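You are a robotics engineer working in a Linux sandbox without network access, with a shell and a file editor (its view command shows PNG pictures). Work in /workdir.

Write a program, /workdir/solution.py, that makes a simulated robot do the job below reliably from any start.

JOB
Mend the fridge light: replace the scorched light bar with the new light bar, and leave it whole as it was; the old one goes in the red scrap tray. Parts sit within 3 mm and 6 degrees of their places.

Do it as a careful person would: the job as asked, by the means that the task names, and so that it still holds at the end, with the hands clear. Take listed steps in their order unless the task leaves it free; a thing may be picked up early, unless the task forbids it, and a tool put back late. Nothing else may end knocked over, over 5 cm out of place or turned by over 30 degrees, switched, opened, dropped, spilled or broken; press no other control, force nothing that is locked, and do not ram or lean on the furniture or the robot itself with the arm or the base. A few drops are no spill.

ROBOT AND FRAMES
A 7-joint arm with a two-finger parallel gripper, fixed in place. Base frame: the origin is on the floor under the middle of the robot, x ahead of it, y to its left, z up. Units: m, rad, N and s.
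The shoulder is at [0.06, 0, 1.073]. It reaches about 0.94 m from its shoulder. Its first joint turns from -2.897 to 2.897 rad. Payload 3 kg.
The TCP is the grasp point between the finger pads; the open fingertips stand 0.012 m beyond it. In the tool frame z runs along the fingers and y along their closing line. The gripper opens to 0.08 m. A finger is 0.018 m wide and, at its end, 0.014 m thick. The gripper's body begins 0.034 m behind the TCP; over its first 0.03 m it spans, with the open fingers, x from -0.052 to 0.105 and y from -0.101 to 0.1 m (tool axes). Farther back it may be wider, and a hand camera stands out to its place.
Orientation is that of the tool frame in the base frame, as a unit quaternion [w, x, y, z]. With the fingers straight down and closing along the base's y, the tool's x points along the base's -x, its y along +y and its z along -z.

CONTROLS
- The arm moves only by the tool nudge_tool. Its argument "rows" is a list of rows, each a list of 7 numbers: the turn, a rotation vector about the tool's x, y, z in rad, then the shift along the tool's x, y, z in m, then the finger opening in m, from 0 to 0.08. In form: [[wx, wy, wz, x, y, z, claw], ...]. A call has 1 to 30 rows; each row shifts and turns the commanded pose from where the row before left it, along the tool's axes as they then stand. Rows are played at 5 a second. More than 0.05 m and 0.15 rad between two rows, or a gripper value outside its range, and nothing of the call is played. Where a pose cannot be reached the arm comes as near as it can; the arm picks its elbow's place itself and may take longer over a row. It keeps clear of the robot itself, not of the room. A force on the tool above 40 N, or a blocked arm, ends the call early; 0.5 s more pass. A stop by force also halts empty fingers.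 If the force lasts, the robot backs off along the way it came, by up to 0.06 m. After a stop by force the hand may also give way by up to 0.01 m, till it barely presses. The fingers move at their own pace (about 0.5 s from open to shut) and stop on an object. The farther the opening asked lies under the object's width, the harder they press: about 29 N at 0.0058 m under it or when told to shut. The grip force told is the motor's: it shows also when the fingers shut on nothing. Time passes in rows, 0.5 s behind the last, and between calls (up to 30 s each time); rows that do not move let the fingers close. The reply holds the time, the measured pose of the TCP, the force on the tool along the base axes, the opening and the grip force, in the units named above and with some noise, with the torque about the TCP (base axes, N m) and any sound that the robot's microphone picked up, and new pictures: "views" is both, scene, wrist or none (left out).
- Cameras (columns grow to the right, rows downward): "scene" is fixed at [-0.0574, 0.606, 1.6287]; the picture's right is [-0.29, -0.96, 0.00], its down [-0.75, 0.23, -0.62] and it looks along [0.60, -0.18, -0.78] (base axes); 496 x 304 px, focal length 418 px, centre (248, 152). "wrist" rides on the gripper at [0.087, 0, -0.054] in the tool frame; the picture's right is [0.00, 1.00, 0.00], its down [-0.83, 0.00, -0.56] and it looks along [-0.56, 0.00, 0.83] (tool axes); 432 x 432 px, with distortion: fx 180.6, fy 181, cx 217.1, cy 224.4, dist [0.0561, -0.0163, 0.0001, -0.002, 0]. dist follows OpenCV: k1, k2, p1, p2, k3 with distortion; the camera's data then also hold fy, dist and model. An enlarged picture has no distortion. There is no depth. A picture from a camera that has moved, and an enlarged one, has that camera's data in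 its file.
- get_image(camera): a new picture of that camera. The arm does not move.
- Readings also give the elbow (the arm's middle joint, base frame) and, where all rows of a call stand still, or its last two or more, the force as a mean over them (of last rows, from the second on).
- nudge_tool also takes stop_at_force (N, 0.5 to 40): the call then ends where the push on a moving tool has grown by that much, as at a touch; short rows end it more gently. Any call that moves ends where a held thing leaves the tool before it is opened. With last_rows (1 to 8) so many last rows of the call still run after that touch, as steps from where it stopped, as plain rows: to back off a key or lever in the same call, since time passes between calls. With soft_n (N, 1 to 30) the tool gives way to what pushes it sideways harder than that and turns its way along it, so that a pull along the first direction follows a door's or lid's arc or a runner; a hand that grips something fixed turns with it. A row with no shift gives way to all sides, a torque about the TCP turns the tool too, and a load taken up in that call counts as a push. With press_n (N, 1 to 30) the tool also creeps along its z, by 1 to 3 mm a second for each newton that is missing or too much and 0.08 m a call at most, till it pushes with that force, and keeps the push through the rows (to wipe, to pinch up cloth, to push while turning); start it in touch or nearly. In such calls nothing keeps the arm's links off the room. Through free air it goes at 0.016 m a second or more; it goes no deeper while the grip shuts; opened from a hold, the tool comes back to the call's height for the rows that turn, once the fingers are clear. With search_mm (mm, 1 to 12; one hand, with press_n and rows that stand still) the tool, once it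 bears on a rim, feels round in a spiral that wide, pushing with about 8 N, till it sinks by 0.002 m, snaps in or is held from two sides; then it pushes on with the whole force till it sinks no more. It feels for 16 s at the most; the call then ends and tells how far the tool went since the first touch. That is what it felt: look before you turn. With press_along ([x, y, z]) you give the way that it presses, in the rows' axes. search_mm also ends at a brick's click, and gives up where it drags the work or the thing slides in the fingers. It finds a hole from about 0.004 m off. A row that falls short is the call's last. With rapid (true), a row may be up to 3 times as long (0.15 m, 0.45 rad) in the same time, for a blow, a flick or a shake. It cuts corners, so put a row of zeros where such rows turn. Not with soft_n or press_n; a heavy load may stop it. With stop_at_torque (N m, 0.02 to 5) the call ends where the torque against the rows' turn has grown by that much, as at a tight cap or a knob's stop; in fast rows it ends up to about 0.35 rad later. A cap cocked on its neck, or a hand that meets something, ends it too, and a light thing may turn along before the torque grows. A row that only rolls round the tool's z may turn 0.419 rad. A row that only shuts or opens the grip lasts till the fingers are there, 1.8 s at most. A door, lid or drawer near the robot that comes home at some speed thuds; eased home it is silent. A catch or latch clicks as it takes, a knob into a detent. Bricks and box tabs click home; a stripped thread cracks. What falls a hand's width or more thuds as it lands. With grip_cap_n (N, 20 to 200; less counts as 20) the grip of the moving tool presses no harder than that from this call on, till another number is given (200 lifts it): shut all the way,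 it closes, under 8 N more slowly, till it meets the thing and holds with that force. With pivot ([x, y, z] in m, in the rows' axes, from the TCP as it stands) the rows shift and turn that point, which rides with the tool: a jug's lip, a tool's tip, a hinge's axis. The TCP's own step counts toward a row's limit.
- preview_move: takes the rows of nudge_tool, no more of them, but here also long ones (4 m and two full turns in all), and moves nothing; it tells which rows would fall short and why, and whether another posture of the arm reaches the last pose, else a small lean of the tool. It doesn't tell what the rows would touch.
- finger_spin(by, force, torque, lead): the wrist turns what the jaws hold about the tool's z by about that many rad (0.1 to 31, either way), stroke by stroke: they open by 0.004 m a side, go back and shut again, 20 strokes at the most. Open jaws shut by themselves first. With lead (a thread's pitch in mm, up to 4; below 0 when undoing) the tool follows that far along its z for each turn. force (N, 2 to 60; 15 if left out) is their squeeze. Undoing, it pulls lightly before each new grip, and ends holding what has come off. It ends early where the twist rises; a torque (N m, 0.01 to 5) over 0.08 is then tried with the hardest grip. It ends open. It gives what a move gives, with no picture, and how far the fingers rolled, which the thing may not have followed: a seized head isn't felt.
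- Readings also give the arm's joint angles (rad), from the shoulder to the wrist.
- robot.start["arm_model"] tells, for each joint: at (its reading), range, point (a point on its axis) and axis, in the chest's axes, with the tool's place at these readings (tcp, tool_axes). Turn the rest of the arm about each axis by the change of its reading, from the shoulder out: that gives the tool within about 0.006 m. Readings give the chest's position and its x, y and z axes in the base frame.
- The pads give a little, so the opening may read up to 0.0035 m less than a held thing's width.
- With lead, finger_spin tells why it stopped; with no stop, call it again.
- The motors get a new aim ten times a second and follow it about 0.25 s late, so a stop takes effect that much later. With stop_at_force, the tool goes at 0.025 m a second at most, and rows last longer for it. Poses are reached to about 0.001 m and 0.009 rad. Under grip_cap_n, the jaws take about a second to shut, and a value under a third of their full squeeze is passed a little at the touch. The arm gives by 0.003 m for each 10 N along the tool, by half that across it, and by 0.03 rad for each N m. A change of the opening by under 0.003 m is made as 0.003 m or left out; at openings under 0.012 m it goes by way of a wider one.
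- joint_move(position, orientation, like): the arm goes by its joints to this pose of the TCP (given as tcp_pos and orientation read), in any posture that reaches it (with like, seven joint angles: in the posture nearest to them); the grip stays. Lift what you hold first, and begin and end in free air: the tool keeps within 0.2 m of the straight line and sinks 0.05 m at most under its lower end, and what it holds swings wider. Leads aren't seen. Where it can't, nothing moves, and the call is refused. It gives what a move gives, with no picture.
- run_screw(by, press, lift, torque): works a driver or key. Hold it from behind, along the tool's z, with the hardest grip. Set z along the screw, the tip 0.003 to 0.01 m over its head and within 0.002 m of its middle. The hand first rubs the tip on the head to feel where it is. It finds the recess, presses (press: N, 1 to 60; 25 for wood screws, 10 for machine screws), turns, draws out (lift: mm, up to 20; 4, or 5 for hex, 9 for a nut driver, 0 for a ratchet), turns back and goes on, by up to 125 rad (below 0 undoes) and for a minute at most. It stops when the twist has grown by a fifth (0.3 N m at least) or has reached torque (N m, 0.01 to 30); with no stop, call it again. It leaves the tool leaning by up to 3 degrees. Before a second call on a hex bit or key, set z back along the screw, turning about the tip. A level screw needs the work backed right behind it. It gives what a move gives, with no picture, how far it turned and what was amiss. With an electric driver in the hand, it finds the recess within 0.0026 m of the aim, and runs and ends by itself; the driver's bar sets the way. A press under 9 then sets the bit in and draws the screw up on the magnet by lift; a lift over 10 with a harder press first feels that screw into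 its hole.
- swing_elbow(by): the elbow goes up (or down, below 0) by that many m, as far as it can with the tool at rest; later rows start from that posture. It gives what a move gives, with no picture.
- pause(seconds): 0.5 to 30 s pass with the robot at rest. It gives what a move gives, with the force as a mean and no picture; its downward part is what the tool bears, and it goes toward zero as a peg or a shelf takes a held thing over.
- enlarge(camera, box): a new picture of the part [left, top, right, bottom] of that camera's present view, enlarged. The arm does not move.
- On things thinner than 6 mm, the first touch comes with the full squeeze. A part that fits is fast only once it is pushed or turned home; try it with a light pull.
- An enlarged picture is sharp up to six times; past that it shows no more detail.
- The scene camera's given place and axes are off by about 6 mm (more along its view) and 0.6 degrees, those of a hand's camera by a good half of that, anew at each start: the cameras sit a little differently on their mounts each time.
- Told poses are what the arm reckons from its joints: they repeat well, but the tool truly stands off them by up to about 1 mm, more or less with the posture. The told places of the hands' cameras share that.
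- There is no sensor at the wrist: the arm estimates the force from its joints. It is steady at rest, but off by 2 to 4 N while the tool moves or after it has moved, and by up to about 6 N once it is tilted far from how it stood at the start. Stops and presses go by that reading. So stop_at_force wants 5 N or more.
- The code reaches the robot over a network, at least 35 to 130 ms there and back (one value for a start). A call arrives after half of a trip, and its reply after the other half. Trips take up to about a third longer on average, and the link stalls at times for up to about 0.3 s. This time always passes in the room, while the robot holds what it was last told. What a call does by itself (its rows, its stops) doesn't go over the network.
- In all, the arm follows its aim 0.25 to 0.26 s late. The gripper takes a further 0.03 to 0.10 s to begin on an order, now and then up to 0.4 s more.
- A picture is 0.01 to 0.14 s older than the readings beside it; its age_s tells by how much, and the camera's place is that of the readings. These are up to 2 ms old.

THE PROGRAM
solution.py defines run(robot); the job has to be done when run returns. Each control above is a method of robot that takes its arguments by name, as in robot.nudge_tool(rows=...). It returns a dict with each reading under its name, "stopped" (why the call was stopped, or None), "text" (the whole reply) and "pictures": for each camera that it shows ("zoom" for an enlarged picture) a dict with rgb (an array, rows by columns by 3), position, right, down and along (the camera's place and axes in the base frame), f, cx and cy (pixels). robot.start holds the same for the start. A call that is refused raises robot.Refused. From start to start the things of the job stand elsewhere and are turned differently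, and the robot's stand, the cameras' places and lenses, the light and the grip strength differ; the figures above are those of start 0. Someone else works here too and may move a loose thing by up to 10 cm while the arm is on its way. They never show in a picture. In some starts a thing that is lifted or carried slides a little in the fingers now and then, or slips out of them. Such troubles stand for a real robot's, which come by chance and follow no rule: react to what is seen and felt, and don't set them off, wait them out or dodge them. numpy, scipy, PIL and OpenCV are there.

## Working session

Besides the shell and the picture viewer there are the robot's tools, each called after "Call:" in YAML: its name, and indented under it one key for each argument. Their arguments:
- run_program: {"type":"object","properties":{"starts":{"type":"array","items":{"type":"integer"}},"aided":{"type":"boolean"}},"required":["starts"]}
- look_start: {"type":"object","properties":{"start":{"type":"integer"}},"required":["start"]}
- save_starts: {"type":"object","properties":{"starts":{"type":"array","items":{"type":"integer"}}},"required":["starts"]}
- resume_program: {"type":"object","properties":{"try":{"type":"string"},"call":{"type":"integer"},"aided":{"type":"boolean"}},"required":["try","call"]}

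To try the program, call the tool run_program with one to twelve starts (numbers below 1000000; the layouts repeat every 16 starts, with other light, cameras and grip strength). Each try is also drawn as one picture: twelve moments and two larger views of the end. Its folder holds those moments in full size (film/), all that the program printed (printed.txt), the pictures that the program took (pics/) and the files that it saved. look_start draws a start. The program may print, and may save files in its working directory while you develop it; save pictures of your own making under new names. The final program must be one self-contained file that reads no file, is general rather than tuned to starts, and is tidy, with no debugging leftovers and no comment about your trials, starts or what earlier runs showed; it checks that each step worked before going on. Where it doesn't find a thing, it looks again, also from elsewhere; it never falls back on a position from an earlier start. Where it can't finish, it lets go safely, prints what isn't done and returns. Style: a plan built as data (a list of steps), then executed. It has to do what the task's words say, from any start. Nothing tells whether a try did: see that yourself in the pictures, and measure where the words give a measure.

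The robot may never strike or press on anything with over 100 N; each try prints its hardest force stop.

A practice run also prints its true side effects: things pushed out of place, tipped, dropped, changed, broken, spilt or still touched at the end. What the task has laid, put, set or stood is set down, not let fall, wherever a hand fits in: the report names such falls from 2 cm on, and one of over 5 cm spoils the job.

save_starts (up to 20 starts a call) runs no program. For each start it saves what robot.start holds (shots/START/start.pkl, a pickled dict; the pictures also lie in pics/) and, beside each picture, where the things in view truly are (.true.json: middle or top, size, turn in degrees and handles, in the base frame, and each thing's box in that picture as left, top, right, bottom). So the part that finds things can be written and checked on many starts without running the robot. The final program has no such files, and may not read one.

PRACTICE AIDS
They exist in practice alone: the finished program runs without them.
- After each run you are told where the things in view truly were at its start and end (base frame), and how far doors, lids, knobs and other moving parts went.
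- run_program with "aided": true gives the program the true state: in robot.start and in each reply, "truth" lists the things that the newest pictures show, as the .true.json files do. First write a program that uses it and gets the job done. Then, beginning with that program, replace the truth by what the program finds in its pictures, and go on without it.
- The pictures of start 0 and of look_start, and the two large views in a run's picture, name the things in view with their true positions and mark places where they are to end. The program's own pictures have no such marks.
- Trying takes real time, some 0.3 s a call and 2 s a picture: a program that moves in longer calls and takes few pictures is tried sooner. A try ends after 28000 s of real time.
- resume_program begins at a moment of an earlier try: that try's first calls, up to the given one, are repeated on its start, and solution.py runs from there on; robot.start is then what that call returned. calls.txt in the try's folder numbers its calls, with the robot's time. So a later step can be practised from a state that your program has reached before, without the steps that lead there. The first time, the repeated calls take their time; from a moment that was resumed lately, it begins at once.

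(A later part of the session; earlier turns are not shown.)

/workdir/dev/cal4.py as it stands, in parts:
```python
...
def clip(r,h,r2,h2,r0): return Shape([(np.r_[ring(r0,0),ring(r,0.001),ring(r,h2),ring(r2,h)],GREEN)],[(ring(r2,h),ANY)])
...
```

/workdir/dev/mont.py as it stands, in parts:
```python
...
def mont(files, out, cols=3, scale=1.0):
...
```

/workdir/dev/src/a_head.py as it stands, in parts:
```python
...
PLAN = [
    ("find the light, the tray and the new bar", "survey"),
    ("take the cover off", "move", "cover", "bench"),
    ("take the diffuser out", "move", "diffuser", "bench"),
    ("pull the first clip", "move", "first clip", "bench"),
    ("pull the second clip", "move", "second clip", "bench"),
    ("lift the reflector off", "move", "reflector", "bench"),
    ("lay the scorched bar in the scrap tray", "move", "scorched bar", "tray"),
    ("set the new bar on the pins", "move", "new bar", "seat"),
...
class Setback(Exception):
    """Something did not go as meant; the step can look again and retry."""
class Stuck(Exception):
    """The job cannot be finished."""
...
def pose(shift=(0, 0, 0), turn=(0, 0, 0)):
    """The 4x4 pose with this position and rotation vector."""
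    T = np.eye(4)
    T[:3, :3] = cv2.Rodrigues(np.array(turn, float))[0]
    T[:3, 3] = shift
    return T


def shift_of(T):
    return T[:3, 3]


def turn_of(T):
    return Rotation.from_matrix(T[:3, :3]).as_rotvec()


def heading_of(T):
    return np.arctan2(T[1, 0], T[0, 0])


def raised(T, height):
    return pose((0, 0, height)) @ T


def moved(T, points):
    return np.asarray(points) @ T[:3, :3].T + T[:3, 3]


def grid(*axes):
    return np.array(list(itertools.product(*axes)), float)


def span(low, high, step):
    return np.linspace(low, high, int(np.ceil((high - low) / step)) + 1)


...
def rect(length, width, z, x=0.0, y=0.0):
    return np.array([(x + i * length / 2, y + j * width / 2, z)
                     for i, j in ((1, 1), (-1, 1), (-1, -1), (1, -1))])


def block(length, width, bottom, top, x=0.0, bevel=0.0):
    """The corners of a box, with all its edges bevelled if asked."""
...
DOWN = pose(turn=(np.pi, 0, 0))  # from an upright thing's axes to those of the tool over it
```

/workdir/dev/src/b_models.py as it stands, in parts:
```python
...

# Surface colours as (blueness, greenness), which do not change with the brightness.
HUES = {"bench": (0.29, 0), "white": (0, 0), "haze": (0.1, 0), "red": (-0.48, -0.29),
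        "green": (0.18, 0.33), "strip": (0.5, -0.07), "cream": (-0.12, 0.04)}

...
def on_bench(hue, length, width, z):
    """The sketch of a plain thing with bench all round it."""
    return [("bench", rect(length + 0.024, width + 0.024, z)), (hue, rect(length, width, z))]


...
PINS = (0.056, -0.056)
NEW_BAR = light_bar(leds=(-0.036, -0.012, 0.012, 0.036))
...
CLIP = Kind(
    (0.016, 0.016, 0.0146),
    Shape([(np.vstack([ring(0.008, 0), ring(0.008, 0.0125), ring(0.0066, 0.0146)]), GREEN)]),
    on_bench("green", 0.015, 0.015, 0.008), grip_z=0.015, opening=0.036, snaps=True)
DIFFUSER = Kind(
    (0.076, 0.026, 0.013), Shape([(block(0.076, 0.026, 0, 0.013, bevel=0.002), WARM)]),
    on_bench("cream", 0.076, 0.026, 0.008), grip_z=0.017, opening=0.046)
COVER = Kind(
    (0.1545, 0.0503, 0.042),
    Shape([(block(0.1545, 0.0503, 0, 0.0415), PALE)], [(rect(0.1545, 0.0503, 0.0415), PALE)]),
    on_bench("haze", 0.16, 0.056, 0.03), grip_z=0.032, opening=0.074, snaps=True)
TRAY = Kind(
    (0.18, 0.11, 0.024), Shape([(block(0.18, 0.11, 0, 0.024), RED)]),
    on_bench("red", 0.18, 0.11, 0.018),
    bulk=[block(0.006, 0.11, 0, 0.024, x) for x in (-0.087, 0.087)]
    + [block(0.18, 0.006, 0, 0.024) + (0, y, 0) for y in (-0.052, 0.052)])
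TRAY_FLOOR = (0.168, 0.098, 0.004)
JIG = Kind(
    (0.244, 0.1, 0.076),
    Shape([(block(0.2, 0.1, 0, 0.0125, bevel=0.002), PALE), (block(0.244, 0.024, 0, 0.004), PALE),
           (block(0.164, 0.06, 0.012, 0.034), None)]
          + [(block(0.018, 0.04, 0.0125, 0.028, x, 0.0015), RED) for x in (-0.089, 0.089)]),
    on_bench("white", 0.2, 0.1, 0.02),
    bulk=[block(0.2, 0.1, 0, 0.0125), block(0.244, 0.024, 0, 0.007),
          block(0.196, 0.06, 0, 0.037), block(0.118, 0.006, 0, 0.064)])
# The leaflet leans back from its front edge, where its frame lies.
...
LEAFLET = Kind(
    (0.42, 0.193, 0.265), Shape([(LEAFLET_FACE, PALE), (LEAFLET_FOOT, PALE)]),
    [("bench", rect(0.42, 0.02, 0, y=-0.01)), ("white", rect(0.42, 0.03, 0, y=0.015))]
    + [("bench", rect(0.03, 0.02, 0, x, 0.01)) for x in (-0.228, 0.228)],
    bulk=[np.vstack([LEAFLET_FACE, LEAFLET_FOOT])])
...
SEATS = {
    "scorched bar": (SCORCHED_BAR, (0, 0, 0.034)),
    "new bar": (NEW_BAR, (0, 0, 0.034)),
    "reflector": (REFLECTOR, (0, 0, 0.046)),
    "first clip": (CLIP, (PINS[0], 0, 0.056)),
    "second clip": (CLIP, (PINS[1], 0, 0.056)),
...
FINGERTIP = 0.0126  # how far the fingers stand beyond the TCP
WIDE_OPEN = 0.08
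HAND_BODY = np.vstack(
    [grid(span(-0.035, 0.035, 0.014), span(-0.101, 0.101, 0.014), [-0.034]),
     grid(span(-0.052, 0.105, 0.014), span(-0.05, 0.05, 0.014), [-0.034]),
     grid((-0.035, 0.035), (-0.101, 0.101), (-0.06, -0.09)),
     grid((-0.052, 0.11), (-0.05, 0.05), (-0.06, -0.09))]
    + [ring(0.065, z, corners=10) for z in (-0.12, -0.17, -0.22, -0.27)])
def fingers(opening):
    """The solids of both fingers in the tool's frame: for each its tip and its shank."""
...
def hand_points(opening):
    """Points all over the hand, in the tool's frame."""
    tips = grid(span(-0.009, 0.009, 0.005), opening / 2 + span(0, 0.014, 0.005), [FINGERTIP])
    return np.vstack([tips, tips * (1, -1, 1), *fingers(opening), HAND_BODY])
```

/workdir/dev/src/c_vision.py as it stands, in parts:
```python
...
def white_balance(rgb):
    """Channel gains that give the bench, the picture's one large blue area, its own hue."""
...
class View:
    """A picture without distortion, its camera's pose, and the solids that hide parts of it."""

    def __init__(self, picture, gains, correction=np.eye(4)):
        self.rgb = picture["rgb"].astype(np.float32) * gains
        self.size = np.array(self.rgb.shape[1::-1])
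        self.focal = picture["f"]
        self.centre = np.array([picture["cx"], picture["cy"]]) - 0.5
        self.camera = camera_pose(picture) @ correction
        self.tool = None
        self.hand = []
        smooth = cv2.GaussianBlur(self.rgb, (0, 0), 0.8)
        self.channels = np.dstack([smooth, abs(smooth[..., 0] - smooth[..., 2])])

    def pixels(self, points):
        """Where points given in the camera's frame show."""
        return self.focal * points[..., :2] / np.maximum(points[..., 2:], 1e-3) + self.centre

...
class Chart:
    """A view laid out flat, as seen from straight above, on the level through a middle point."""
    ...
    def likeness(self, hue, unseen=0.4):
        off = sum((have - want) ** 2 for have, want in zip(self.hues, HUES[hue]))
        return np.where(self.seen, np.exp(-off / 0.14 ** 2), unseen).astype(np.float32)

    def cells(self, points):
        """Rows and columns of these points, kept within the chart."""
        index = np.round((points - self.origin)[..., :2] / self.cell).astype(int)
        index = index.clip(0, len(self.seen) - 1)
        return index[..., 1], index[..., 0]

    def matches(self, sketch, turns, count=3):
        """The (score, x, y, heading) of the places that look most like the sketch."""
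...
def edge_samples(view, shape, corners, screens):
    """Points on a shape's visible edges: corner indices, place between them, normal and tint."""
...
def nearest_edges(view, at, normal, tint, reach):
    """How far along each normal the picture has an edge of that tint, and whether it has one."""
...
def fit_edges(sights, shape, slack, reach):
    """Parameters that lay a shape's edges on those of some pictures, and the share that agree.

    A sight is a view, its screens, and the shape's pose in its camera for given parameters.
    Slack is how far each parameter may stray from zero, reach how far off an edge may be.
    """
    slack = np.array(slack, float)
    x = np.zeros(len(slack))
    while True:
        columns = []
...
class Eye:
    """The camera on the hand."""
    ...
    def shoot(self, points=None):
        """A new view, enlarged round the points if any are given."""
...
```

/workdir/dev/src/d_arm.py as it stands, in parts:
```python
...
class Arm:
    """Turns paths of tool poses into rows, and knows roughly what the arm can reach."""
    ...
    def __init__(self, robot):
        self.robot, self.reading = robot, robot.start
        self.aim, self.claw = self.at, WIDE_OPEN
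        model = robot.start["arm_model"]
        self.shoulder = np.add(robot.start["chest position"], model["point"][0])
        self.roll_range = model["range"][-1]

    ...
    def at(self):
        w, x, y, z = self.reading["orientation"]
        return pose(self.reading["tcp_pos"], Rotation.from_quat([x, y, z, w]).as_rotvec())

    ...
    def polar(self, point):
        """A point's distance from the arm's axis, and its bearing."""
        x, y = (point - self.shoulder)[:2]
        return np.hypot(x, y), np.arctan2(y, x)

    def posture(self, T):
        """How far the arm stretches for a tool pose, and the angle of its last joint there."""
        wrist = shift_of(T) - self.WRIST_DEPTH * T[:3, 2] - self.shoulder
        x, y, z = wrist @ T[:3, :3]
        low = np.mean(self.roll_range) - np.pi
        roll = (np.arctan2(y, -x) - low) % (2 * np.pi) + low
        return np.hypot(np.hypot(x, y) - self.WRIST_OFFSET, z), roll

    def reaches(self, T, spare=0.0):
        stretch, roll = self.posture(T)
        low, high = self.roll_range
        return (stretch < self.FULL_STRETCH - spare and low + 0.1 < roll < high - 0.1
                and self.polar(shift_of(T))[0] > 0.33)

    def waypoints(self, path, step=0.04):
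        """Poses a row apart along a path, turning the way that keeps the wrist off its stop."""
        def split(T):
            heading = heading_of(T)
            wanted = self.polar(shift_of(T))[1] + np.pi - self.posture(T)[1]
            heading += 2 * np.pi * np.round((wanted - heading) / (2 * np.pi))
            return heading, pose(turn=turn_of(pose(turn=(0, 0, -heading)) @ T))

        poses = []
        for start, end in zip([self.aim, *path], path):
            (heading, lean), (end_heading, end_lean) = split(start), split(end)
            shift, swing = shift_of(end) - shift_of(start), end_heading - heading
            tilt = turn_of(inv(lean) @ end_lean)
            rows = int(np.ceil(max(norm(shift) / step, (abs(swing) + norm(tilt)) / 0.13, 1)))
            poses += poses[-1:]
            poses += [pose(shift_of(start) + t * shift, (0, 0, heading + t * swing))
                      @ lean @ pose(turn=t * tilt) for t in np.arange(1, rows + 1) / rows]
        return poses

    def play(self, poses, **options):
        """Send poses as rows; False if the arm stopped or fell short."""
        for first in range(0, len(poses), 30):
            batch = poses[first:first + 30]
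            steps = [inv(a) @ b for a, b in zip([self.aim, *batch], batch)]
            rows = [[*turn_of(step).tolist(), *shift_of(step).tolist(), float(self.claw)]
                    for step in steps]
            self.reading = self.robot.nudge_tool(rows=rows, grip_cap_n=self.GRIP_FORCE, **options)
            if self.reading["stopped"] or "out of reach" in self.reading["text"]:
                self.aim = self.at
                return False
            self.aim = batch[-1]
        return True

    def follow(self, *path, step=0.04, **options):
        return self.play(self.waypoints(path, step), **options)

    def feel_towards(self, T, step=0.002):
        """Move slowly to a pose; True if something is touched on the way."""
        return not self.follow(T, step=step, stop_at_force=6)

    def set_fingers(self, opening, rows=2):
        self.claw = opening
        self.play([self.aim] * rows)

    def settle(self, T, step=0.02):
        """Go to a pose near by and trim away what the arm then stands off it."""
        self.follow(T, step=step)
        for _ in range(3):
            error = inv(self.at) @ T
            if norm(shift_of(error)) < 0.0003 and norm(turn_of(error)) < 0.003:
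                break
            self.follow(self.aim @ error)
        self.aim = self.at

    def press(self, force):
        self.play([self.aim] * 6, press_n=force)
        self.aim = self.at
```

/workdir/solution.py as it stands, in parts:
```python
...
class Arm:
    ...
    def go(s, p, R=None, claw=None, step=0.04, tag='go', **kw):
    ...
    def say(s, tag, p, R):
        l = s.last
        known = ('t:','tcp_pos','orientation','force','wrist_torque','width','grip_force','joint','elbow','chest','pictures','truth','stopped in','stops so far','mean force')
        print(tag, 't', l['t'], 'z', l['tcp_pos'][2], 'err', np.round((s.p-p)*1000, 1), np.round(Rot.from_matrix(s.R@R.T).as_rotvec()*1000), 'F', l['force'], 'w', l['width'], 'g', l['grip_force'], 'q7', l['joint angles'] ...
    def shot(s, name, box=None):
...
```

```bash
cd /workdir/dev/src
python3 - <<'E'
s=open('d_arm.py').read()
s=s.replace("        self.aim, self.claw = self.at, WIDE_OPEN\n","        self.claw = WIDE_OPEN\n")
s=s.replace("zip([self.aim, *path], path)","zip([self.at, *path], path)").replace("zip([self.aim, *batch], batch)","zip([self.at, *batch], batch)")
s=s.replace("""                self.aim = self.at
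                return False
            self.aim = batch[-1]
""","""                return False
""")
s=s[:s.index("    def set_fingers")]+'''    def set_fingers(self, opening, rows=2):
        self.claw = opening
        self.play([self.at] * rows)

    def settle(self, T, step=0.02):
        """Go to a pose near by and trim away what the arm then stands off it."""
        for _ in range(4):
            self.follow(T, step=step)
            error = inv(self.at) @ T
            if norm(shift_of(error)) < 0.0003 and norm(turn_of(error)) < 0.003:
                break

    def press(self, force):
        self.play([self.at] * 6, press_n=force)

'''
open('d_arm.py','w').write(s)
s=open('b_models.py').read()
s=s.replace("""          block(0.196, 0.06, 0, 0.037), block(0.118, 0.006, 0, 0.064)])""","""          block(0.196, 0.04, 0, 0.028), block(0.164, 0.06, 0, 0.036)]
    + [block(0.005, 0.005, 0, 0.064, x) for x in PINS])""")
open('b_models.py','w').write(s)
E
cat > e_job.py <<'E'

# ---------------------------------------------------------------- the job

@dataclass(eq=False)
class Thing:
    name: str
    kind: Kind
    seat: np.ndarray = None  # where it belongs, in the jig's frame
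    pose: np.ndarray = None  # where it was last seen or left

    def solids(self):
        return [moved(self.pose, solid) for solid in self.kind.bulk]


# How far a fit may stray from its guess: along and about a thing's x, y and z.
LYING = (0.02, 0.02, 0.0005, 0.002, 0.002, 0.2)
SEATED = (0.001, 0.001, 0.001, 0.005, 0.01, 0.01)
GRIPPED = (0.003, 0.0003, 0.003, 0.002, 0.05, 0.002)


class Job:
    """Keeps track of where everything is, and carries out the plan's steps."""

    USUAL_BENCH_HEIGHT = 0.74  # a first guess only: the jig is then measured and touched
    HOVER = 0.052              # how far over a grasp or a resting place the hand stops to look
    ATTEMPTS = 7

    def __init__(self, robot):
        self.robot = robot
        self.arm = Arm(robot)
        self.eye = Eye(robot, self.arm)
        self.jig, self.tray = Thing("jig", JIG), Thing("scrap tray", TRAY)
        self.leaflet = Thing("leaflet", LEAFLET)
        self.parts = {name: Thing(name, kind, pose(at)) for name, (kind, at) in SEATS.items()}
        self.bench = self.USUAL_BENCH_HEIGHT
        self.chart = None   # the bench from above
        self.held = None    # the part in the hand
        self.grip = None    # its pose in the tool's frame

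    # ---- room to move

    def others(self, *but):
        things = [self.jig, self.tray, self.leaflet, *self.parts.values()]
        return [t for t in things if t.pose is not None and t is not self.held and t not in but]

    def gap(self, points, things):
        """The least distance from the points to these things; below zero inside one."""
        gaps = [1.0]
        for thing in things:
            local = moved(inv(thing.pose), points)
            gaps += [(local @ planes[:, :3].T + planes[:, 3]).max(1).min()
                     for planes in thing.kind.bounds]
        return min(gaps)

    def clearance(self, poses, opening, loaded=False):
        """The least room that the hand, with what it holds if loaded, has at these poses."""
        points = hand_points(opening)
        if loaded and self.held:
            points = np.vstack([points, moved(self.grip, self.held.kind.skin)])
        under_body = min(moved(T, HAND_BODY)[:, 2].min() for T in poses) - self.bench
        return min(under_body, self.gap(np.vstack([moved(T, points) for T in poses]), self.others()))

    def usable(self, T, opening, margin, spare=0.0):
        """Whether the hand can come straight down to this pose."""
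        way = [raised(T, height) for height in (0, self.HOVER / 2, self.HOVER)]
        return (all(self.arm.reaches(at, spare) for at in way)
                and self.clearance(way, opening) > margin)

    def travel(self, goal, opening=None):
        """Go up, across and down to a pose, by the lowest way that is clear."""
        arm, start = self.arm, self.arm.at
        arm.claw = arm.claw if opening is None else opening
        width = max(arm.width, arm.claw)
        margin = min(0.014, self.clearance([start, goal], width, loaded=True) - 0.001)
        for rise, pull in itertools.product(np.arange(0, 0.3, 0.015), (0, 0.15, 0.3)):
            top = max(start[2, 3], goal[2, 3]) + rise
            path = [raised(T, top - T[2, 3]) for T in (start, goal)]
            if pull:
                across = arm.waypoints(path)
                middle = across[len(across) // 2 + 1]
                inward = (arm.shoulder - shift_of(middle)) * (pull, pull, 0)
                path.insert(1, pose(inward) @ middle)
            path = [T for T, last in zip([*path, goal], [start, *path])
                    if not np.allclose(T, last, atol=0.002)] or [goal]
            way = arm.waypoints(path, step=0.015)
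            if (all(arm.posture(T)[0] < arm.FULL_STRETCH + 0.004 for T in way)
                    and self.clearance(way, width, loaded=True) > margin):
                if not arm.follow(*path) and arm.reading["stopped"]:
                    raise Setback("the arm was stopped on its way")
                return
        raise Setback("there is no clear way for the hand")

    # ---- finding things

    def stations(self, target):
        """Poses from which to look over the bench round a point, the best first."""
        distance, bearing = self.arm.polar(target)
        for inward, swing, height in ((0.1, 0, 0.36), (0, 0.25, 0.3), (0, -0.25, 0.3),
                                      (0.2, 0, 0.33), (0.1, 0.7, 0.38), (0.1, -0.7, 0.38)):
            radius, angle = np.clip(distance - inward, 0.42, 0.7), bearing + swing
            x, y = self.arm.shoulder[:2] + radius * np.array([np.cos(angle), np.sin(angle)])
            yield pose((x, y, self.bench + height), (0, 0, angle + np.pi)) @ DOWN

    def screens(self, thing):
        """The solids that may hide parts of a thing."""
        solids = [solid for other in self.others(thing) for solid in other.solids()]
        if self.held and self.held is not thing:
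            solids.append(moved(self.arm.at @ self.grip, self.held.kind.box))
        return solids

    def measure(self, thing, view, guess, slack, reach):
        """Update a thing's pose from a view if it shows near the guess."""
        if thing.kind is CLIP:
            slack = (*slack[:3], 0.002, 0.002, 1e-5)
        found, support = fit_pose(view, thing.kind, guess, slack, reach, self.screens(thing))
        if support > 0.5:
            thing.pose = found
        return support > 0.5

    def search(self, thing, chart):
        """Take a close look at each place where the chart suggests that a thing may be."""
        kind = thing.kind
        turns = {CLIP: [0], LEAFLET: np.arange(0, 2 * np.pi, 0.07)}.get(kind, np.arange(0, np.pi, 0.1))
        slack = (0.02, 0.02, 0.01, 0.002, 0.002, 0.2) if kind is JIG else LYING
        for score, x, y, heading in chart.matches(kind.sketch, turns):
            guess = pose((x, y, self.bench), (0, 0, heading))
            taken = [t for t in self.others(thing) if norm(shift_of(t.pose - guess)) < 0.012]
            if score > 0.35 and not taken:
                view = self.eye.shoot(moved(guess, np.vstack(kind.bulk)))
                if self.measure(thing, view, guess, slack, 0.012):
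                    return True
        return False

    def hunt(self, things, target):
        """Look for things from one station after another; returns those still missing."""
        for station in self.stations(target):
            self.travel(station, None if self.held else WIDE_OPEN)
            view = self.eye.shoot()
            missing = []
            for thing in things:
                level = self.bench + thing.kind.sketch[0][1][0, 2]
                if not self.search(thing, Chart(view, (*target[:2], level), 0.55)):
                    missing.append(thing)
            if self.chart is None and self.jig not in things:
                self.chart = Chart(view, (*target[:2], self.bench), 0.55)
            things = missing
            if all(thing is self.leaflet for thing in things):
                return
        raise Stuck("could not find the " + " and the ".join(thing.name for thing in things))

    def workplace(self):
        """The middle of the bench's part within reach, as the scene camera shows it."""
        picture = self.robot.start["pictures"]["scene"]
        view = View(picture, white_balance(picture["rgb"]))
        chart = Chart(view, (*self.arm.shoulder[:2], self.bench), 0.8, cell=0.01)
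        rows, columns = np.nonzero(chart.likeness("bench", unseen=0) > 0.5)
        points = chart.origin + chart.cell * np.c_[columns, rows, 0 * rows]
        points = points[norm((points - self.arm.shoulder)[:, :2], axis=1) < 0.8]
        return points.mean(0) if len(points) else shift_of(self.arm.at)

    def over_jig(self, turn=0.0):
        return self.jig.pose @ pose((0, 0, 0.125), (0, 0, turn)) @ DOWN

    def place_jig(self, found):
        """Take this for the jig's pose, with the light as it is at the start."""
        found = pose(shift_of(found), (0, 0, heading_of(found)))
        middle = np.mean(self.arm.roll_range)
        self.jig.pose = min(found, found @ pose(turn=(0, 0, np.pi)),
                            key=lambda T: abs(self.arm.posture(T @ DOWN)[1] - middle))
        self.bench = found[2, 3]
        for part in self.parts.values():
            if part.kind is not NEW_BAR:
                part.pose = self.jig.pose @ part.seat

    def calibrate(self):
        """Fix the camera's mounting and the jig's pose by three views and a touch on the cover."""
        arm, views = self.arm, []
        for turns in ((1.5, 1.1, 0.7), (-1.5, -1.1, -0.7), (0,)):
            poses = [T for T in map(self.over_jig, turns)
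                     if arm.reaches(T) and self.clearance([T], WIDE_OPEN) > 0.01]
            if poses:
                self.travel(poses[0], WIDE_OPEN)
                views.append(self.eye.shoot(moved(self.jig.pose, JIG.box)))
        if not views:
            raise Stuck("the light is out of reach")
        cover = self.parts["cover"]
        top = cover.seat[2, 3] + COVER.size[2] + FINGERTIP
        arm.claw = 0.02
        touched = (arm.feel_towards(self.jig.pose @ pose((0, 0, top + 0.008)) @ DOWN, step=0.005)
                   or arm.feel_towards(self.jig.pose @ pose((0, 0, top - 0.015)) @ DOWN))
        jig = raised(self.jig.pose, arm.at[2, 3] - top - self.bench)
        arm.claw = WIDE_OPEN
        arm.follow(self.over_jig())
        if not touched:
            raise Stuck("the cover is not where it shows")

        def sight(view):
            return view, view.screens(self.screens(self.jig)), lambda x: (
                inv(view.camera @ pose(x[:3], x[3:6])) @ jig @ pose((*x[6:8], 0), (0, 0, x[8])))
        slack = [0.002] * 3 + [0.004] * 3 + [0.01, 0.01, 0.03]
        x, support = fit_edges([sight(view) for view in views], JIG.shape, slack, 0.008)
        if support < 0.5:
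            raise Stuck("the jig does not show clearly")
        self.eye.correction = pose(x[:3], x[3:6])
        self.place_jig(jig @ pose((*x[6:8], 0), (0, 0, x[8])))
        for thing in self.others():
            if thing.pose[2, 3] < self.bench + 0.02:
                thing.pose[2, 3] = self.bench

    def survey(self):
        self.hunt([self.jig], self.workplace())
        self.place_jig(self.jig.pose)
        middle = moved(self.jig.pose, (0.1, -0.02, 0))
        self.hunt([self.tray, self.parts["new bar"], self.leaflet], middle)
        self.calibrate()

    def in_jig(self, part):
        x, y, z = shift_of(inv(self.jig.pose) @ part.pose)
        return abs(x) < 0.1 and abs(y) < 0.04 and z > 0.02

    def glance(self, thing):
        """Look for a thing where it should be, from where the hand is."""
        if self.in_jig(thing):
            view = self.eye.shoot(moved(self.jig.pose, block(0.2, 0.1, 0, 0.05)))
            self.measure(self.jig, view, self.jig.pose, (0.001, 0.001, 1e-5, 1e-5, 1e-5, 0.005), 0.001)
            return self.measure(thing, view, thing.pose, SEATED, 0.002)
        view = self.eye.shoot(moved(thing.pose, thing.kind.box))
        return self.measure(thing, view, thing.pose, LYING, 0.006)

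    def find(self, thing):
        """Bring the hand over a thing and measure it there; hunt for it if it has gone."""
        for _ in range(3):
            if thing is self.tray:
                self.travel(raised(self.tray_spot() @ inv(self.grip), 0.07))
            elif self.in_jig(thing):
                self.travel(self.over_jig(), WIDE_OPEN)
            else:
                grasp, opening = self.grasp_for(thing)
                self.travel(raised(grasp, self.HOVER), opening)
            if self.glance(thing):
                return
            self.hunt([thing], shift_of(thing.pose))
        raise Setback(f"the {thing.name} does not show clearly")

    def lies(self, part, goal):
        """Whether a part, as last measured, is where this goal wants it."""
        if goal == "seat":
            off = inv(self.jig.pose @ part.seat) @ part.pose
            rise = moved(off, part.kind.box)[:, 2] - part.kind.box[:, 2]
            return norm(shift_of(off)[:2]) < 0.002 and abs(rise).max() < 0.0015
        corners = moved(inv(self.tray.pose), moved(part.pose, part.kind.box))
        in_tray = (abs(corners) < (0.09, 0.055, 0.03)).all()
        return in_tray if goal == "tray" else not in_tray and not self.in_jig(part)

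    # ---- choosing grasps and resting places

    def grasp_for(self, part):
        """The plainest reachable and free tool pose to take a part with, and the opening."""
        kind = part.kind
        if self.in_jig(part):
            at = pose(shift_of(part.pose), (0, 0, heading_of(self.jig.pose)))
            return raised(at, kind.grip_z) @ DOWN, kind.opening
        if kind is CLIP:
            turns = heading_of(self.jig.pose) + np.array([0, 3, -3, 6, 1, -1, 2, -2, 4, -4, 5, -5]) * np.pi / 6
            skews = [0]
        else:
            turns = sorted(heading_of(part.pose) + np.array([0, np.pi]),
                           key=lambda turn: -np.cos(turn - heading_of(self.jig.pose)))
            skews = [0, 0.17, -0.17, 0.33, -0.33]
        most = max(0, kind.size[0] / 2 - 0.016)
        options = grid(span(-most, most, most / 4) if most else [0], np.linspace(-0.6, 0.6, 13),
                       (0, 0.12, -0.12), skews, (0, -0.008, 0.012))
        costs = abs(options) @ (1 / 0.03, 1 / 0.12, 1 / 0.06, 1 / 0.12, 1 / 0.02)
        for margin in (0.005, 0.002):
            for along, pitch, roll, skew, wider in options[costs.argsort()]:
                opening = min(kind.opening + wider, WIDE_OPEN)
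                lean = pose(turn=(0, 0, skew)) @ pose(turn=(roll, 0, 0)) @ pose(turn=(0, pitch, 0)) @ DOWN
                height = max(kind.grip_z, 0.0015 - moved(lean, np.vstack(fingers(opening)))[:, 2].min())
                for turn in turns:
                    grasp = pose(shift_of(part.pose), (0, 0, turn)) @ pose((along, 0, height)) @ lean
                    if self.usable(grasp, opening, margin, spare=0.004):
                        return grasp, opening
        raise Stuck(f"the {part.name} cannot be reached")

    def free_spot(self):
        """A bare piece of bench near the jig for the held part, out of the later steps' way."""
        part, kind = self.held, self.held.kind
        bare = (self.chart.likeness("bench", unseen=0) > 0.3).astype(np.uint8)
        room = cv2.distanceTransform(bare, cv2.DIST_L2, 3) * self.chart.cell
        needed = [moved(self.tray.pose @ pose((0, 0, 0.02), (0, 0, turn)) @ DOWN, hand_points(0.04))
                  for turn in (0, np.pi)]
        bar = self.parts["new bar"]
        if bar is not part and not self.in_jig(bar):
            grasp, opening = self.grasp_for(bar)
            needed.append(moved(grasp, hand_points(opening)))
        offsets = grid(np.arange(-0.4, 0.6, 0.0125), np.arange(-0.35, 0.35, 0.0125), [0])
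        offsets = offsets[norm(offsets, axis=1).argsort()]
        for margin, border in ((0.009, 0.04), (0.009, 0.025), (0.004, 0.015)):
            for offset in offsets:
                spot = self.jig.pose @ pose(offset)
                if room[self.chart.cells(moved(spot, kind.skin))].min() < border:
                    continue
                if not (self.usable(raised(spot, kind.grip_z) @ DOWN, kind.opening, margin, 0.02)
                        and self.gap(moved(spot, kind.skin), self.others()) > min(border, 0.03)
                        and self.gap(np.vstack(needed), [Thing(part.name, kind, pose=spot)]) > 0.004):
                    continue
                for turned in (spot, spot @ pose(turn=(0, 0, np.pi))):
                    if self.usable(turned @ inv(self.grip), kind.opening, 0.003, 0.01):
                        return turned
        raise Stuck(f"there is no room to lay the {part.name} down")

    def tray_spot(self):
        """The most level pose on the tray's floor at which the hand can let the held bar go."""
        kind = self.held.kind
        options = grid((0, 0.012, -0.012), (0, 0.009, -0.009), (0, 0.15, -0.15),
                       np.linspace(-0.32, 0.32, 9), np.linspace(-0.32, 0.32, 9))
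        costs = abs(options) @ (1 / 0.03, 1 / 0.02, 1 / 0.3, 1 / 0.08, 1 / 0.04)
        for x, y, skew, roll, pitch in options[costs.argsort()]:
            lean = pose(turn=(0, 0, skew)) @ pose(turn=(roll, 0, 0)) @ pose(turn=(0, pitch, 0))
            lowest = moved(lean, kind.box)[:, 2].min()
            spots = [self.tray.pose @ pose((x, y, TRAY_FLOOR[2] - lowest), (0, 0, turn)) @ lean
                     for turn in (0, np.pi)]
            for spot in sorted(spots, key=lambda T: -T[:3, 0] @ self.jig.pose[:3, 0]):
                if (self.usable(spot @ inv(self.grip), kind.opening - 0.004, 0.004, 0.006)
                        and self.gap(moved(spot, kind.skin), self.others()) > 0.003):
                    return spot
        raise Stuck("the scrap tray cannot be reached")

    # ---- handling parts

    def check_grip(self):
        """Notice by the fingers' opening when the part is not, or no longer, between them."""
        part = self.held
        if abs(self.arm.width + 0.0006 - part.kind.size[1]) > 0.003:
            self.held = None
            self.arm.set_fingers(part.kind.opening)
            raise Setback(f"the {part.name} is not in the hand")

    def inspect_grip(self):
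        """Measure how the held part sits between the fingers."""
        self.check_grip()
        part = self.held
        view = self.eye.shoot(moved(self.arm.at @ self.grip, part.kind.box))
        if self.measure(part, view, view.tool @ self.grip, GRIPPED, 0.002):
            self.grip = inv(view.tool) @ part.pose

    def pick(self, part):
        arm, kind = self.arm, part.kind
        grasp, opening = self.grasp_for(part)
        seated = self.in_jig(part)
        self.travel(raised(grasp, 0.03 if seated else self.HOVER), opening)
        if arm.feel_towards(grasp, step=0.005):
            blocked = arm.at[2, 3] - grasp[2, 3] > 0.003
            arm.follow(raised(arm.at, self.HOVER if blocked else 0.001))
            if blocked:
                raise Setback(f"something is in the way of the {part.name}")
        arm.set_fingers(0.0, rows=5)
        grip = inv(arm.at) @ part.pose
        pitch = np.arctan2(grip[0, 2], -grip[2, 2])
        self.held, self.grip = part, pose(shift_of(grip) * (1, 0, 1), (0, -pitch, 0)) @ DOWN
        top = raised(grasp, 0.078 - part.seat[2, 3] if seated else self.HOVER)
        try:
            self.check_grip()
            if seated:
                arm.follow(raised(grasp, 0.016), step=0.003)
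        finally:
            arm.follow(top, step=0.015)
        self.check_grip()

    def let_go(self, opening, then):
        part = self.held
        part.pose, self.held = self.arm.at @ self.grip, None
        self.arm.set_fingers(opening)
        self.arm.follow(raised(self.arm.at, 0.02), then, step=0.02)

    def lay(self, spot, opening):
        """Lower the held part to a resting place until it is felt to bear, and let go."""
        arm, part = self.arm, self.held
        self.travel(raised(spot @ inv(self.grip), self.HOVER))
        self.inspect_grip()
        goal = spot @ inv(self.grip)
        if not arm.feel_towards(raised(goal, 0.005), step=0.005):
            arm.feel_towards(raised(goal, -0.008))
        self.check_grip()
        if arm.at[2, 3] - goal[2, 3] > 0.005:
            arm.follow(raised(goal, self.HOVER))
            raise Setback(f"something lies where the {part.name} was to go")
        self.let_go(opening, raised(goal, self.HOVER))
        part.pose = pose(shift_of(part.pose) * (1, 1, 0) + (0, 0, spot[2, 3]), (0, 0, heading_of(part.pose)))

    def fit(self):
        """Lower the held part into its seat, and push it home if it is a push fit."""
        arm, part = self.arm, self.held
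        seat = self.jig.pose @ part.seat
        self.travel(raised(seat, 0.078 - part.seat[2, 3]) @ inv(self.grip))
        self.inspect_grip()
        goal = seat @ inv(self.grip)
        entry = {COVER: 0.003, DIFFUSER: 0.003}.get(part.kind, 0.064 - part.seat[2, 3])
        arm.settle(raised(goal, entry + 0.003))
        if not arm.feel_towards(raised(goal, 0.004), step=0.004):
            arm.feel_towards(raised(goal, -0.006))
        if part.kind.snaps:
            arm.press(28)
        self.let_go(part.kind.opening, self.over_jig())
        part.pose = seat

    def plainly_held(self):
        """Whether the grip is good enough to fit the part with."""
        kind = self.held.kind
        x, _, z = shift_of(inv(self.grip))
        return (abs(x) < 0.003 + 0.13 * kind.size[0] and -0.0015 < z - kind.grip_z < 0.005
                and norm(turn_of(self.grip @ DOWN)) < 0.11)

    def move(self, name, goal):
        """Bring a part to the bench, the tray or its seat, and see that it lies there."""
        part, trouble = self.parts[name], "it does not lie right"
        for _ in range(self.ATTEMPTS):
            try:
                if not self.held:
                    self.find(part)
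                    if self.lies(part, goal):
                        return
                    self.pick(part)
                if goal == "seat" and self.plainly_held():
                    self.fit()
                elif goal == "tray":
                    self.find(self.tray)
                    self.lay(self.tray_spot(), part.kind.opening - 0.004)
                else:
                    self.lay(self.free_spot(), part.kind.opening)
                if self.glance(part) and self.lies(part, goal):
                    return
            except Setback as setback:
                trouble = setback
        raise Stuck(f"gave up on the {name}: {trouble}")

    def withdraw(self):
        """Leave the hand empty and well above the bench."""
        try:
            if self.held:
                self.lay(self.free_spot(), self.held.kind.opening)
            if self.jig.pose is not None:
                self.travel(next(self.stations(shift_of(self.jig.pose))), WIDE_OPEN)
        except (Setback, Stuck) as trouble:
            print(f"Could not withdraw: {trouble}.")


def run(robot):
    job = Job(robot)
    for number, (_, action, *arguments) in enumerate(PLAN):
        try:
            getattr(job, action)(*arguments)
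        except (Setback, Stuck, robot.Refused) as trouble:
            print(f"Stopped: {trouble}.")
            print("Not done: " + "; ".join(step[0] for step in PLAN[number:]) + ".")
            break
    job.withdraw()
E
cat > z_debug.py <<'E'

# ================================================================ DEV ONLY
import time as _time, pickle as _pickle, traceback as _tb, os as _os, sys as _sys
np.set_printoptions(precision=2, suppress=True, linewidth=220)
_D = dict(n=0, job=None, cmd=None, last=None, t0=_time.process_time(), pic=0)
def _log(*a):
    with open('log.txt', 'a') as f: print(*a, file=f)
def _tw(T): return ' '.join('%.1f' % v for v in shift_of(T) * 1000) + ' | ' + ' '.join('%.0f' % v for v in turn_of(T) * 1000)
def _rel(T):
    j = _D['job']
    return T if j is None or j.jig.pose is None else inv(j.jig.pose) @ T
class _Robot:
    def __init__(s, r): s._r = r; s.start = r.start; s.Refused = r.Refused
    def __getattr__(s, name):
        def call(**kw):
            _D['n'] += 1
            r = getattr(s._r, name)(**kw)
            if r.get('truth'): _D['truth'] = r['truth']
            if name == 'enlarge':
                _D['pic'] += 1
                _log('  #%d pic %s' % (_D['n'], kw['box']), *[(t['name'], t['centre'], t['yaw'], t['tilt']) for t in r.get('truth') or [] if t['name'] not in ('leaflet', 'red scrap tray')])
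            elif 'tcp_pos' in r:
                known = ('t:','tcp_pos','orientation','force','wrist_torque','width','grip_force','joint','elbow','chest','pictures','truth','stopped in','stops so far','mean force')
                w, x, y, z = r['orientation']; at = pose(r['tcp_pos'], Rotation.from_quat([x, y, z, w]).as_rotvec())
                goal = _D['job'].arm.at
                for row in kw.get('rows', []): goal = goal @ pose(row[3:6], row[:3])
                opts = {k: v for k, v in kw.items() if k not in ('rows', 'grip_cap_n')}
                _log('  #%d t%.1f n%d' % (_D['n'], r['t'], len(kw.get('rows', []))), opts or '', 'at', _tw(_rel(at) @ DOWN), ' err', _tw(inv(goal @ DOWN) @ at @ DOWN), ' F', r['force'], 'w%.1f/%.0f g%.0f q7 %.2f' % (r['width'] * 1000, kw['rows'][-1][6] * 1000 if 'rows' in kw else -1, r['grip_force'], r['joint angles'][6]), (r['stopped'] or '')[:90], [x for x in r['text'].split('\n') if not x.startswith(known)] or '')
            return r
        return call
def _draw(view, shape, Tcam, screens, name):
    im = np.clip(view.rgb, 0, 255).astype(np.uint8)[:, :, ::-1].copy()
    try:
        c = moved(Tcam, shape.corners)
        i, j, t, normal, tint = edge_samples(view, shape, c, screens)
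        at = view.pixels(c[i] + t * (c[j] - c[i]))
        if len(i):
            off, found = nearest_edges(view, at, normal, tint, 2.0)
            for a, o, g in zip(at, off, found):
                cv2.circle(im, tuple((a * 16).astype(int).tolist()), 12, (0, 255, 0) if g and abs(o) < 1.3 else (0, 0, 255) if g else (255, 0, 255), -1, cv2.LINE_AA, 4)
    except Exception as e: _log('draw', repr(e))
    _os.makedirs('fit', exist_ok=True)
    cv2.imwrite('fit/%s.jpg' % name, im, [cv2.IMWRITE_JPEG_QUALITY, 88])
_fit_pose = fit_pose
def fit_pose(view, kind, guess, slack, reach, hidden_by=()):
    T, sup = _fit_pose(view, kind, guess, slack, reach, hidden_by)
    name = [k for k, v in globals().items() if v is kind][0]
    _log('    fit %s sup %.2f  at %s  moved %s' % (name, sup, _tw(_rel(T)), _tw(inv(guess) @ T)))
    _D['k'] = _D.get('k', 0) + 1
    tag = '%03d_%d_%s' % (_D['n'], _D['k'], name)
    _draw(view, kind.shape, inv(view.camera) @ T, view.screens(hidden_by), tag)
    _pickle.dump(dict(n=_D['n'], name=name, gains=_D['job'].eye.gains, camera=view.camera, tool=view.tool, hand=view.hand, focal=view.focal, centre=view.centre, guess=guess, slack=slack, reach=reach, hidden=hidden_by, T=T, sup=sup, jig=_D['job'].jig.pose), open('fit/%s.pk' % tag, 'wb'))
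    return T, sup
_matches = Chart.matches
def _m(self, sketch, turns, count=3):
    r = _matches(self, sketch, turns, count); _log('    matches', sketch[1][0], np.array(r).round(3).tolist()); return r
Chart.matches = _m
def _wrap(cls, name):
    f = getattr(cls, name)
    def g(self, *a, **k):
        _log(name, *[getattr(x, 'name', x) for x in a if isinstance(x, (str, Thing))], '(cpu %.1f)' % (_time.process_time() - _D['t0']))
        try: r = f(self, *a, **k)
        except (Setback, Stuck) as e:
            if not hasattr(e, 'told'): e.told = 1; _log('!!', type(e).__name__, e); _D.setdefault('ev', []).append(str(e))
            raise
        if name == 'calibrate': _log('   correction', _tw(self.eye.correction), 'jig', _tw(self.jig.pose))
        if name in ('inspect_grip', 'pick'): _log('   grip', _tw(inv(self.grip) @ DOWN))
        return r
    setattr(cls, name, g)
for _n in ('move', 'hunt', 'calibrate', 'pick', 'lay', 'fit', 'inspect_grip', 'withdraw', 'find'): _wrap(Job, _n)
_init = Job.__init__
def _i(self, robot): _init(self, robot); _D['job'] = self
Job.__init__ = _i
_run = run
def run(robot):
    try: _run(_Robot(robot))
    except Exception: _log(_tb.format_exc()); print(_tb.format_exc()[-600:])
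    print('calls', _D['n'], 'pics', _D['pic'], _D.get('ev', ''))
E
cat > /workdir/dev/mk.sh <<'E'
#!/bin/bash
cd /workdir/dev/src
cat a_head.py b_models.py c_vision.py d_arm.py e_job.py > ../main.py
if [ "$1" = final ]; then cp ../main.py /workdir/solution.py; else cat ../main.py z_debug.py $1 > /workdir/solution.py; fi
cd /workdir && python3 -c "import solution" && wc -l dev/main.py
E
chmod +x /workdir/dev/mk.sh; /workdir/dev/mk.sh; ls /workdir/runs/005_start5/pics | head -8; cat /workdir/runs/005_start5/pics/003*.json; df -h /workdir | tail -1
```

```text
1028 dev/main.py
000_scene.json
000_scene.png
000_wrist.json
000_wrist.png
004_zoom.json
004_zoom.png
006_zoom.json
006_zoom.png
/dev/vda        252G  1.6G   80G   2% /cat: '/workdir/runs/005_start5/pics/003*.json': No such file or directory
```

```bash
cd /workdir; cat > dev/off1.py <<'E'
import sys,pickle,json,time; sys.path.insert(0,'/workdir/dev')
from main import *
np.set_printoptions(precision=3,suppress=True,linewidth=200)
class R:
    def __init__(s,i): s.start=pickle.load(open(f'/workdir/shots/{i}/start.pkl','rb'))
def truth(i):
    T={}
    for c in ['scene','wrist']:
        for t in json.load(open(f'/workdir/shots/{i}/pics/000_{c}.true.json'))['things']: T[t['name']]=t
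    if 'scrap tray' not in T and 'red scrap tray' in T: T['scrap tray']=T['red scrap tray']
    return T
P=lambda t: pose((*t['centre'][:2],0.74),(0,0,np.radians(t['yaw'])))
if __name__=='__main__':
  for i in range(16):
    j=Job(R(i)); T=truth(i); w=j.workplace()
    print(i,np.array(j.arm.polar(w)),np.array(j.arm.polar(np.array(T['light cover']['centre']))))
  for i in (0,1,2,4,6,7,8,9):
    d=pickle.load(open(f'/workdir/runs/006_start{i}/over.pkl','rb')); a=dict(d['pic']); T=truth(i)
    K=np.array([[a['f'],0,a['cx']-.5],[0,a['fy'],a['cy']-.5],[0,0,1]]); K2=K.copy(); K2[1,1]=a['f']
    a['rgb']=cv2.undistort(a['rgb'],K,a['dist'],None,K2)
    g=white_balance(a['rgb']); v=View(a,g); tool=pose(d['p'],Rotation.from_matrix(d['R']).as_rotvec())
    v.hand=[moved(tool,s) for s in (*fingers(0.08),block(0.064,0.2,-0.06,-0.034))]
    print(i,g)
    for kind,n in ((JIG,'light cover'),(TRAY,'scrap tray'),(NEW_BAR,'new light bar'),(LEAFLET,'leaflet')):
        t0=time.time()
        c=Chart(v,(*T['light cover']['centre'][:2],0.74+kind.sketch[0][1][0,2]),0.55)
        m=c.matches(kind.sketch,np.arange(0,2*np.pi,0.07) if kind is LEAFLET else np.arange(0,np.pi,0.1))
        G=P(T[n])@pose((0,-0.0965 if kind is LEAFLET else 0,0)); E=inv(G)@pose((*m[0][1:3],0.74),(0,0,m[0][3]))
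        F,sup=fit_pose(v,kind,pose((*m[0][1:3],0.74),(0,0,m[0][3])),LYING,0.012); E2=inv(G)@F
        print('  ',n,np.array([x[0] for x in m]),'err',shift_of(E)[:2],round((heading_of(E)+1.57)%np.pi-1.57,2),'fit',round(sup,2),shift_of(E2)[:2],round((heading_of(E2)+1.57)%np.pi-1.57,2),'%.1fs'%(time.time()-t0))
E
python3 dev/off1.py
```

```text
0 [0.611 0.633] [0.719 1.056]
1 [0.606 1.133] [0.729 1.275]
2 [0.579 0.832] [0.687 1.146]
3 [0.557 0.185] [0.73  0.664]
4 [0.578 0.809] [0.729 1.275]
5 [0.604 0.934] [0.661 1.245]
6 [0.533 0.988] [0.711 1.371]
7 [0.523 1.013] [0.63  1.458]
8 [0.513 0.906] [0.63  1.458]
9 [0.595 0.875] [0.772 1.245]
10 [0.586 0.83 ] [0.773 1.245]
11 [0.48  0.291] [0.656 0.867]
12 [0.585 0.908] [0.753 1.334]
13 [0.577 0.93 ] [0.711 1.37 ]
14 [0.591 0.789] [0.706 1.213]
15 [0.457 0.307] [0.583 0.755]
0 [0.959 1.015 1.043]
   light cover [0.78  0.706 0.685] err [-0.  0.] -0.06 fit 0.68 [-0.004  0.003] 0.0 0.8s
   scrap tray [0.587 0.521 0.486] err [-0.002  0.003] -0.04 fit 0.88 [-0.002  0.001] -0.01 0.7s
   new light bar [0.481 0.466 0.464] err [-0.06  -0.137] -1.08 fit 0.0 [-0.06  -0.137] -1.08 1.6sTraceback (most recent call last):
  File "/workdir/dev/off1.py", line 28, in <module>
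    G=P(T[n])@pose((0,-0.0965 if kind is LEAFLET else 0,0)); E=inv(G)@pose((*m[0][1:3],0.74),(0,0,m[0][3]))
        ~^^^
KeyError: 'leaflet'
```

```bash
cd /workdir; python3 - <<'E'
s=open('dev/src/b_models.py').read()
s=s.replace('''    return [("bench", rect(length + 0.024, width + 0.024, z)), (hue, rect(length, width, z))]''',
'''    return [(hue, rect(length, width, z)),
            *[("bench", rect(length, 0.014, z, y=side * (width / 2 + 0.01))) for side in (1, -1)],
            *[("bench", rect(0.02, width, z, x=side * (length / 2 + 0.013))) for side in (1, -1)]]''')
s=s.replace('''# Surface colours as (blueness, greenness), which do not change with the brightness.
HUES = {"bench": (0.29, 0), "white": (0, 0), "haze": (0.1, 0), "red": (-0.48, -0.29),
        "green": (0.18, 0.33), "strip": (0.5, -0.07), "cream": (-0.12, 0.04)}''',
'''# Surface colours, whatever their brightness: blueness, greenness and how far they may be off.
HUES = {"bench": (0.29, 0, 0.14), "white": (0, 0, 0.14), "haze": (0.08, 0, 0.11),
        "red": (-0.55, -0.35, 0.35), "green": (0.2, 0.33, 0.2), "strip": (0.42, -0.05, 0.22),
        "cream": (-0.12, 0.04, 0.11)}''')
open('dev/src/b_models.py','w').write(s)
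s=open('dev/src/c_vision.py').read()
s=s.replace('''        off = sum((have - want) ** 2 for have, want in zip(self.hues, HUES[hue]))
        return np.where(self.seen, np.exp(-off / 0.14 ** 2), unseen).astype(np.float32)''',
'''        blueness, greenness, spread = HUES[hue]
        off = np.hypot(self.hues[0] - blueness, self.hues[1] - greenness) / spread
        return np.where(self.seen, np.exp(-off ** 2), unseen).astype(np.float32)''')
open('dev/src/c_vision.py','w').write(s)
s=open('dev/off1.py').read()
s=s.replace("d['pic']); T=truth(i)","d['pic']); T=truth(i); T.update({t['name']:t for t in d['truth']})")
s=s.replace("  for i in range(16):\n    j=","  for i in range(0):\n    j=")
s=s.replace("        t0=time.time()\n","        t0=time.time()\n        if n not in T: continue\n")
open('dev/off1.py','w').write(s)
E
dev/mk.sh; python3 dev/off1.py
```

```text
1032 dev/main.py
0 [0.959 1.015 1.043]
   light cover [0.754 0.719 0.707] err [-0.004 -0.   ] 0.04 fit 0.68 [-0.004  0.003] 0.0 1.7s
   scrap tray [0.745 0.672 0.623] err [-0.002  0.003] 0.06 fit 0.85 [-0.002  0.001] -0.0 1.8s
   new light bar [0.691 0.69  0.687] err [ 0.058 -0.054] -1.48 fit 0.09 [ 0.058 -0.056] -1.52 2.9s
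1 [0.988 0.97  0.964]
   light cover [0.763 0.713 0.711] err [-0.    -0.004] 0.04 fit 0.89 [ 0.002 -0.   ] 0.01 1.6s
   scrap tray [0.682 0.622 0.59 ] err [-0.044  0.004] -1.52 fit 0.24 [-0.032  0.004] 1.56 1.6s
   new light bar [0.696 0.684 0.684] err [-0.029 -0.051] -1.14 fit 0.08 [-0.031 -0.05 ] -1.14 3.0s
2 [1.168 1.28  1.364]
   light cover [0.76  0.738 0.721] err [-0.004 -0.004] 0.04 fit 0.91 [-0.006 -0.001] 0.01 1.7s
   scrap tray [0.789 0.682 0.643] err [-0.002  0.002] -0.05 fit 1.0 [-0.004  0.002] 0.01 1.7s
   new light bar [0.696 0.692 0.689] err [0.001 0.005] 0.03 fit 0.65 [0.001 0.004] -0.0 3.1s
4 [1.131 1.151 1.19 ]
   light cover [0.79  0.709 0.695] err [ 0.005 -0.002] 0.04 fit 0.89 [0.006 0.001] 0.0 1.8s
   scrap tray [0.771 0.671 0.633] err [-0.001 -0.004] -0.05 fit 1.0 [-0.001 -0.003] 0.0 1.6s
   new light bar [0.683 0.683 0.678] err [-0.047 -0.055] 1.57 fit 0.09 [-0.051 -0.053] -1.55 3.0s
6 [1.091 1.086 1.089]
   light cover [0.766 0.713 0.709] err [ 0.004 -0.   ] 0.04 fit 0.93 [-0.     0.002] -0.0 1.8s
   scrap tray [0.783 0.67  0.652] err [0.001 0.001] -0.05 fit 1.0 [0. 0.] -0.01 1.8s
   new light bar [0.689 0.68  0.665] err [ 0.037 -0.049] 1.31 fit 0.07 [ 0.034 -0.053] 1.36 3.3s
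7 [1.047 1.078 1.089]
   light cover [0.789 0.727 0.715] err [0.    0.004] 0.04 fit 0.89 [-0.001  0.002] 0.0 1.8s
   scrap tray [0.783 0.658 0.646] err [0.001 0.003] -0.02 fit 1.0 [0.    0.002] -0.0 1.8s
   new light bar [0.699 0.697 0.693] err [0.053 0.055] 1.54 fit 0.08 [0.056 0.057] 1.57 3.1s
8 [1.149 1.31  1.402]
   light cover [0.782 0.729 0.703] err [ 0.002 -0.005] 0.04 fit 0.92 [ 0.001 -0.006] 0.0 1.7s
   scrap tray [0.784 0.655 0.627] err [0.007 0.004] 0.02 fit 1.0 [0.006 0.003] 0.01 1.8s
   new light bar [0.707 0.687 0.681] err [-0.007 -0.001] 0.05 fit 0.63 [-0.006 -0.002] 0.02 3.0s
   leaflet [0.9   0.829 0.792] err [ 0.006 -0.009] 0.07 fit 0.84 [ 0.    -0.007] 0.0 4.5s
9 [1.128 1.205 1.273]
   light cover [0.734 0.686 0.676] err [ 0.011 -0.007] 0.34 fit 0.17 [0.012 0.   ] 0.31 1.6s
   scrap tray [0.726 0.678 0.634] err [ 0.004 -0.004] 0.02 fit 1.0 [ 0.004 -0.005] 0.0 1.6s
   new light bar [0.688 0.687 0.686] err [-0.066  0.051] -1.34 fit 0.06 [-0.068  0.049] -1.39 2.8s
```

```bash
cd /workdir; cat > /tmp/b.py <<'E'
import sys; sys.path.insert(0,'/workdir/dev')
from off1 import *; from mont import mont
ims=[]
for i in (0,8):
    d=pickle.load(open(f'/workdir/runs/006_start{i}/over.pkl','rb')); a=dict(d['pic']); T=truth(i)
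    K=np.array([[a['f'],0,a['cx']-.5],[0,a['fy'],a['cy']-.5],[0,0,1]]); K2=K.copy(); K2[1,1]=a['f']
    a['rgb']=cv2.undistort(a['rgb'],K,a['dist'],None,K2)
    g=white_balance(a['rgb']); v=View(a,g); tool=pose(d['p'],Rotation.from_matrix(d['R']).as_rotvec())
    v.hand=[moved(tool,s) for s in (*fingers(0.08),block(0.064,0.2,-0.06,-0.034))]
    c=Chart(v,(*T['light cover']['centre'][:2],0.75),0.55)
    ims.append(np.clip(v.rgb,0,255).astype('u1')[:,:,::-1].copy())
    for h in ('bench','white','red'): ims.append(cv2.cvtColor((c.likeness(h)*255).astype('u1'),cv2.COLOR_GRAY2BGR))
    for n in ('light cover','scrap tray'):
        p=np.array(T[n]['centre']); print(n,[float(h[c.cells(p)]) for h in c.hues],[float(h[c.cells(p+(0.1,-0.12,0))]) for h in c.hues])
mont(ims,'/workdir/pics/m1.png',4,1)
E
python3 /tmp/b.py
```

```text
light cover [0.03800234571099281, 0.01283776480704546] [0.2830662727355957, -0.003699949709698558]
scrap tray [-0.420148104429245, -0.2583388686180115] [0.2817070484161377, 0.001517950790002942]
light cover [-0.021769674494862556, 0.026085900142788887] [-0.3614518642425537, -0.21059833467006683]
scrap tray [-0.4318813681602478, -0.2594949007034302] [0.28691408038139343, 0.003880443749949336]
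(880, 1760, 3)
```

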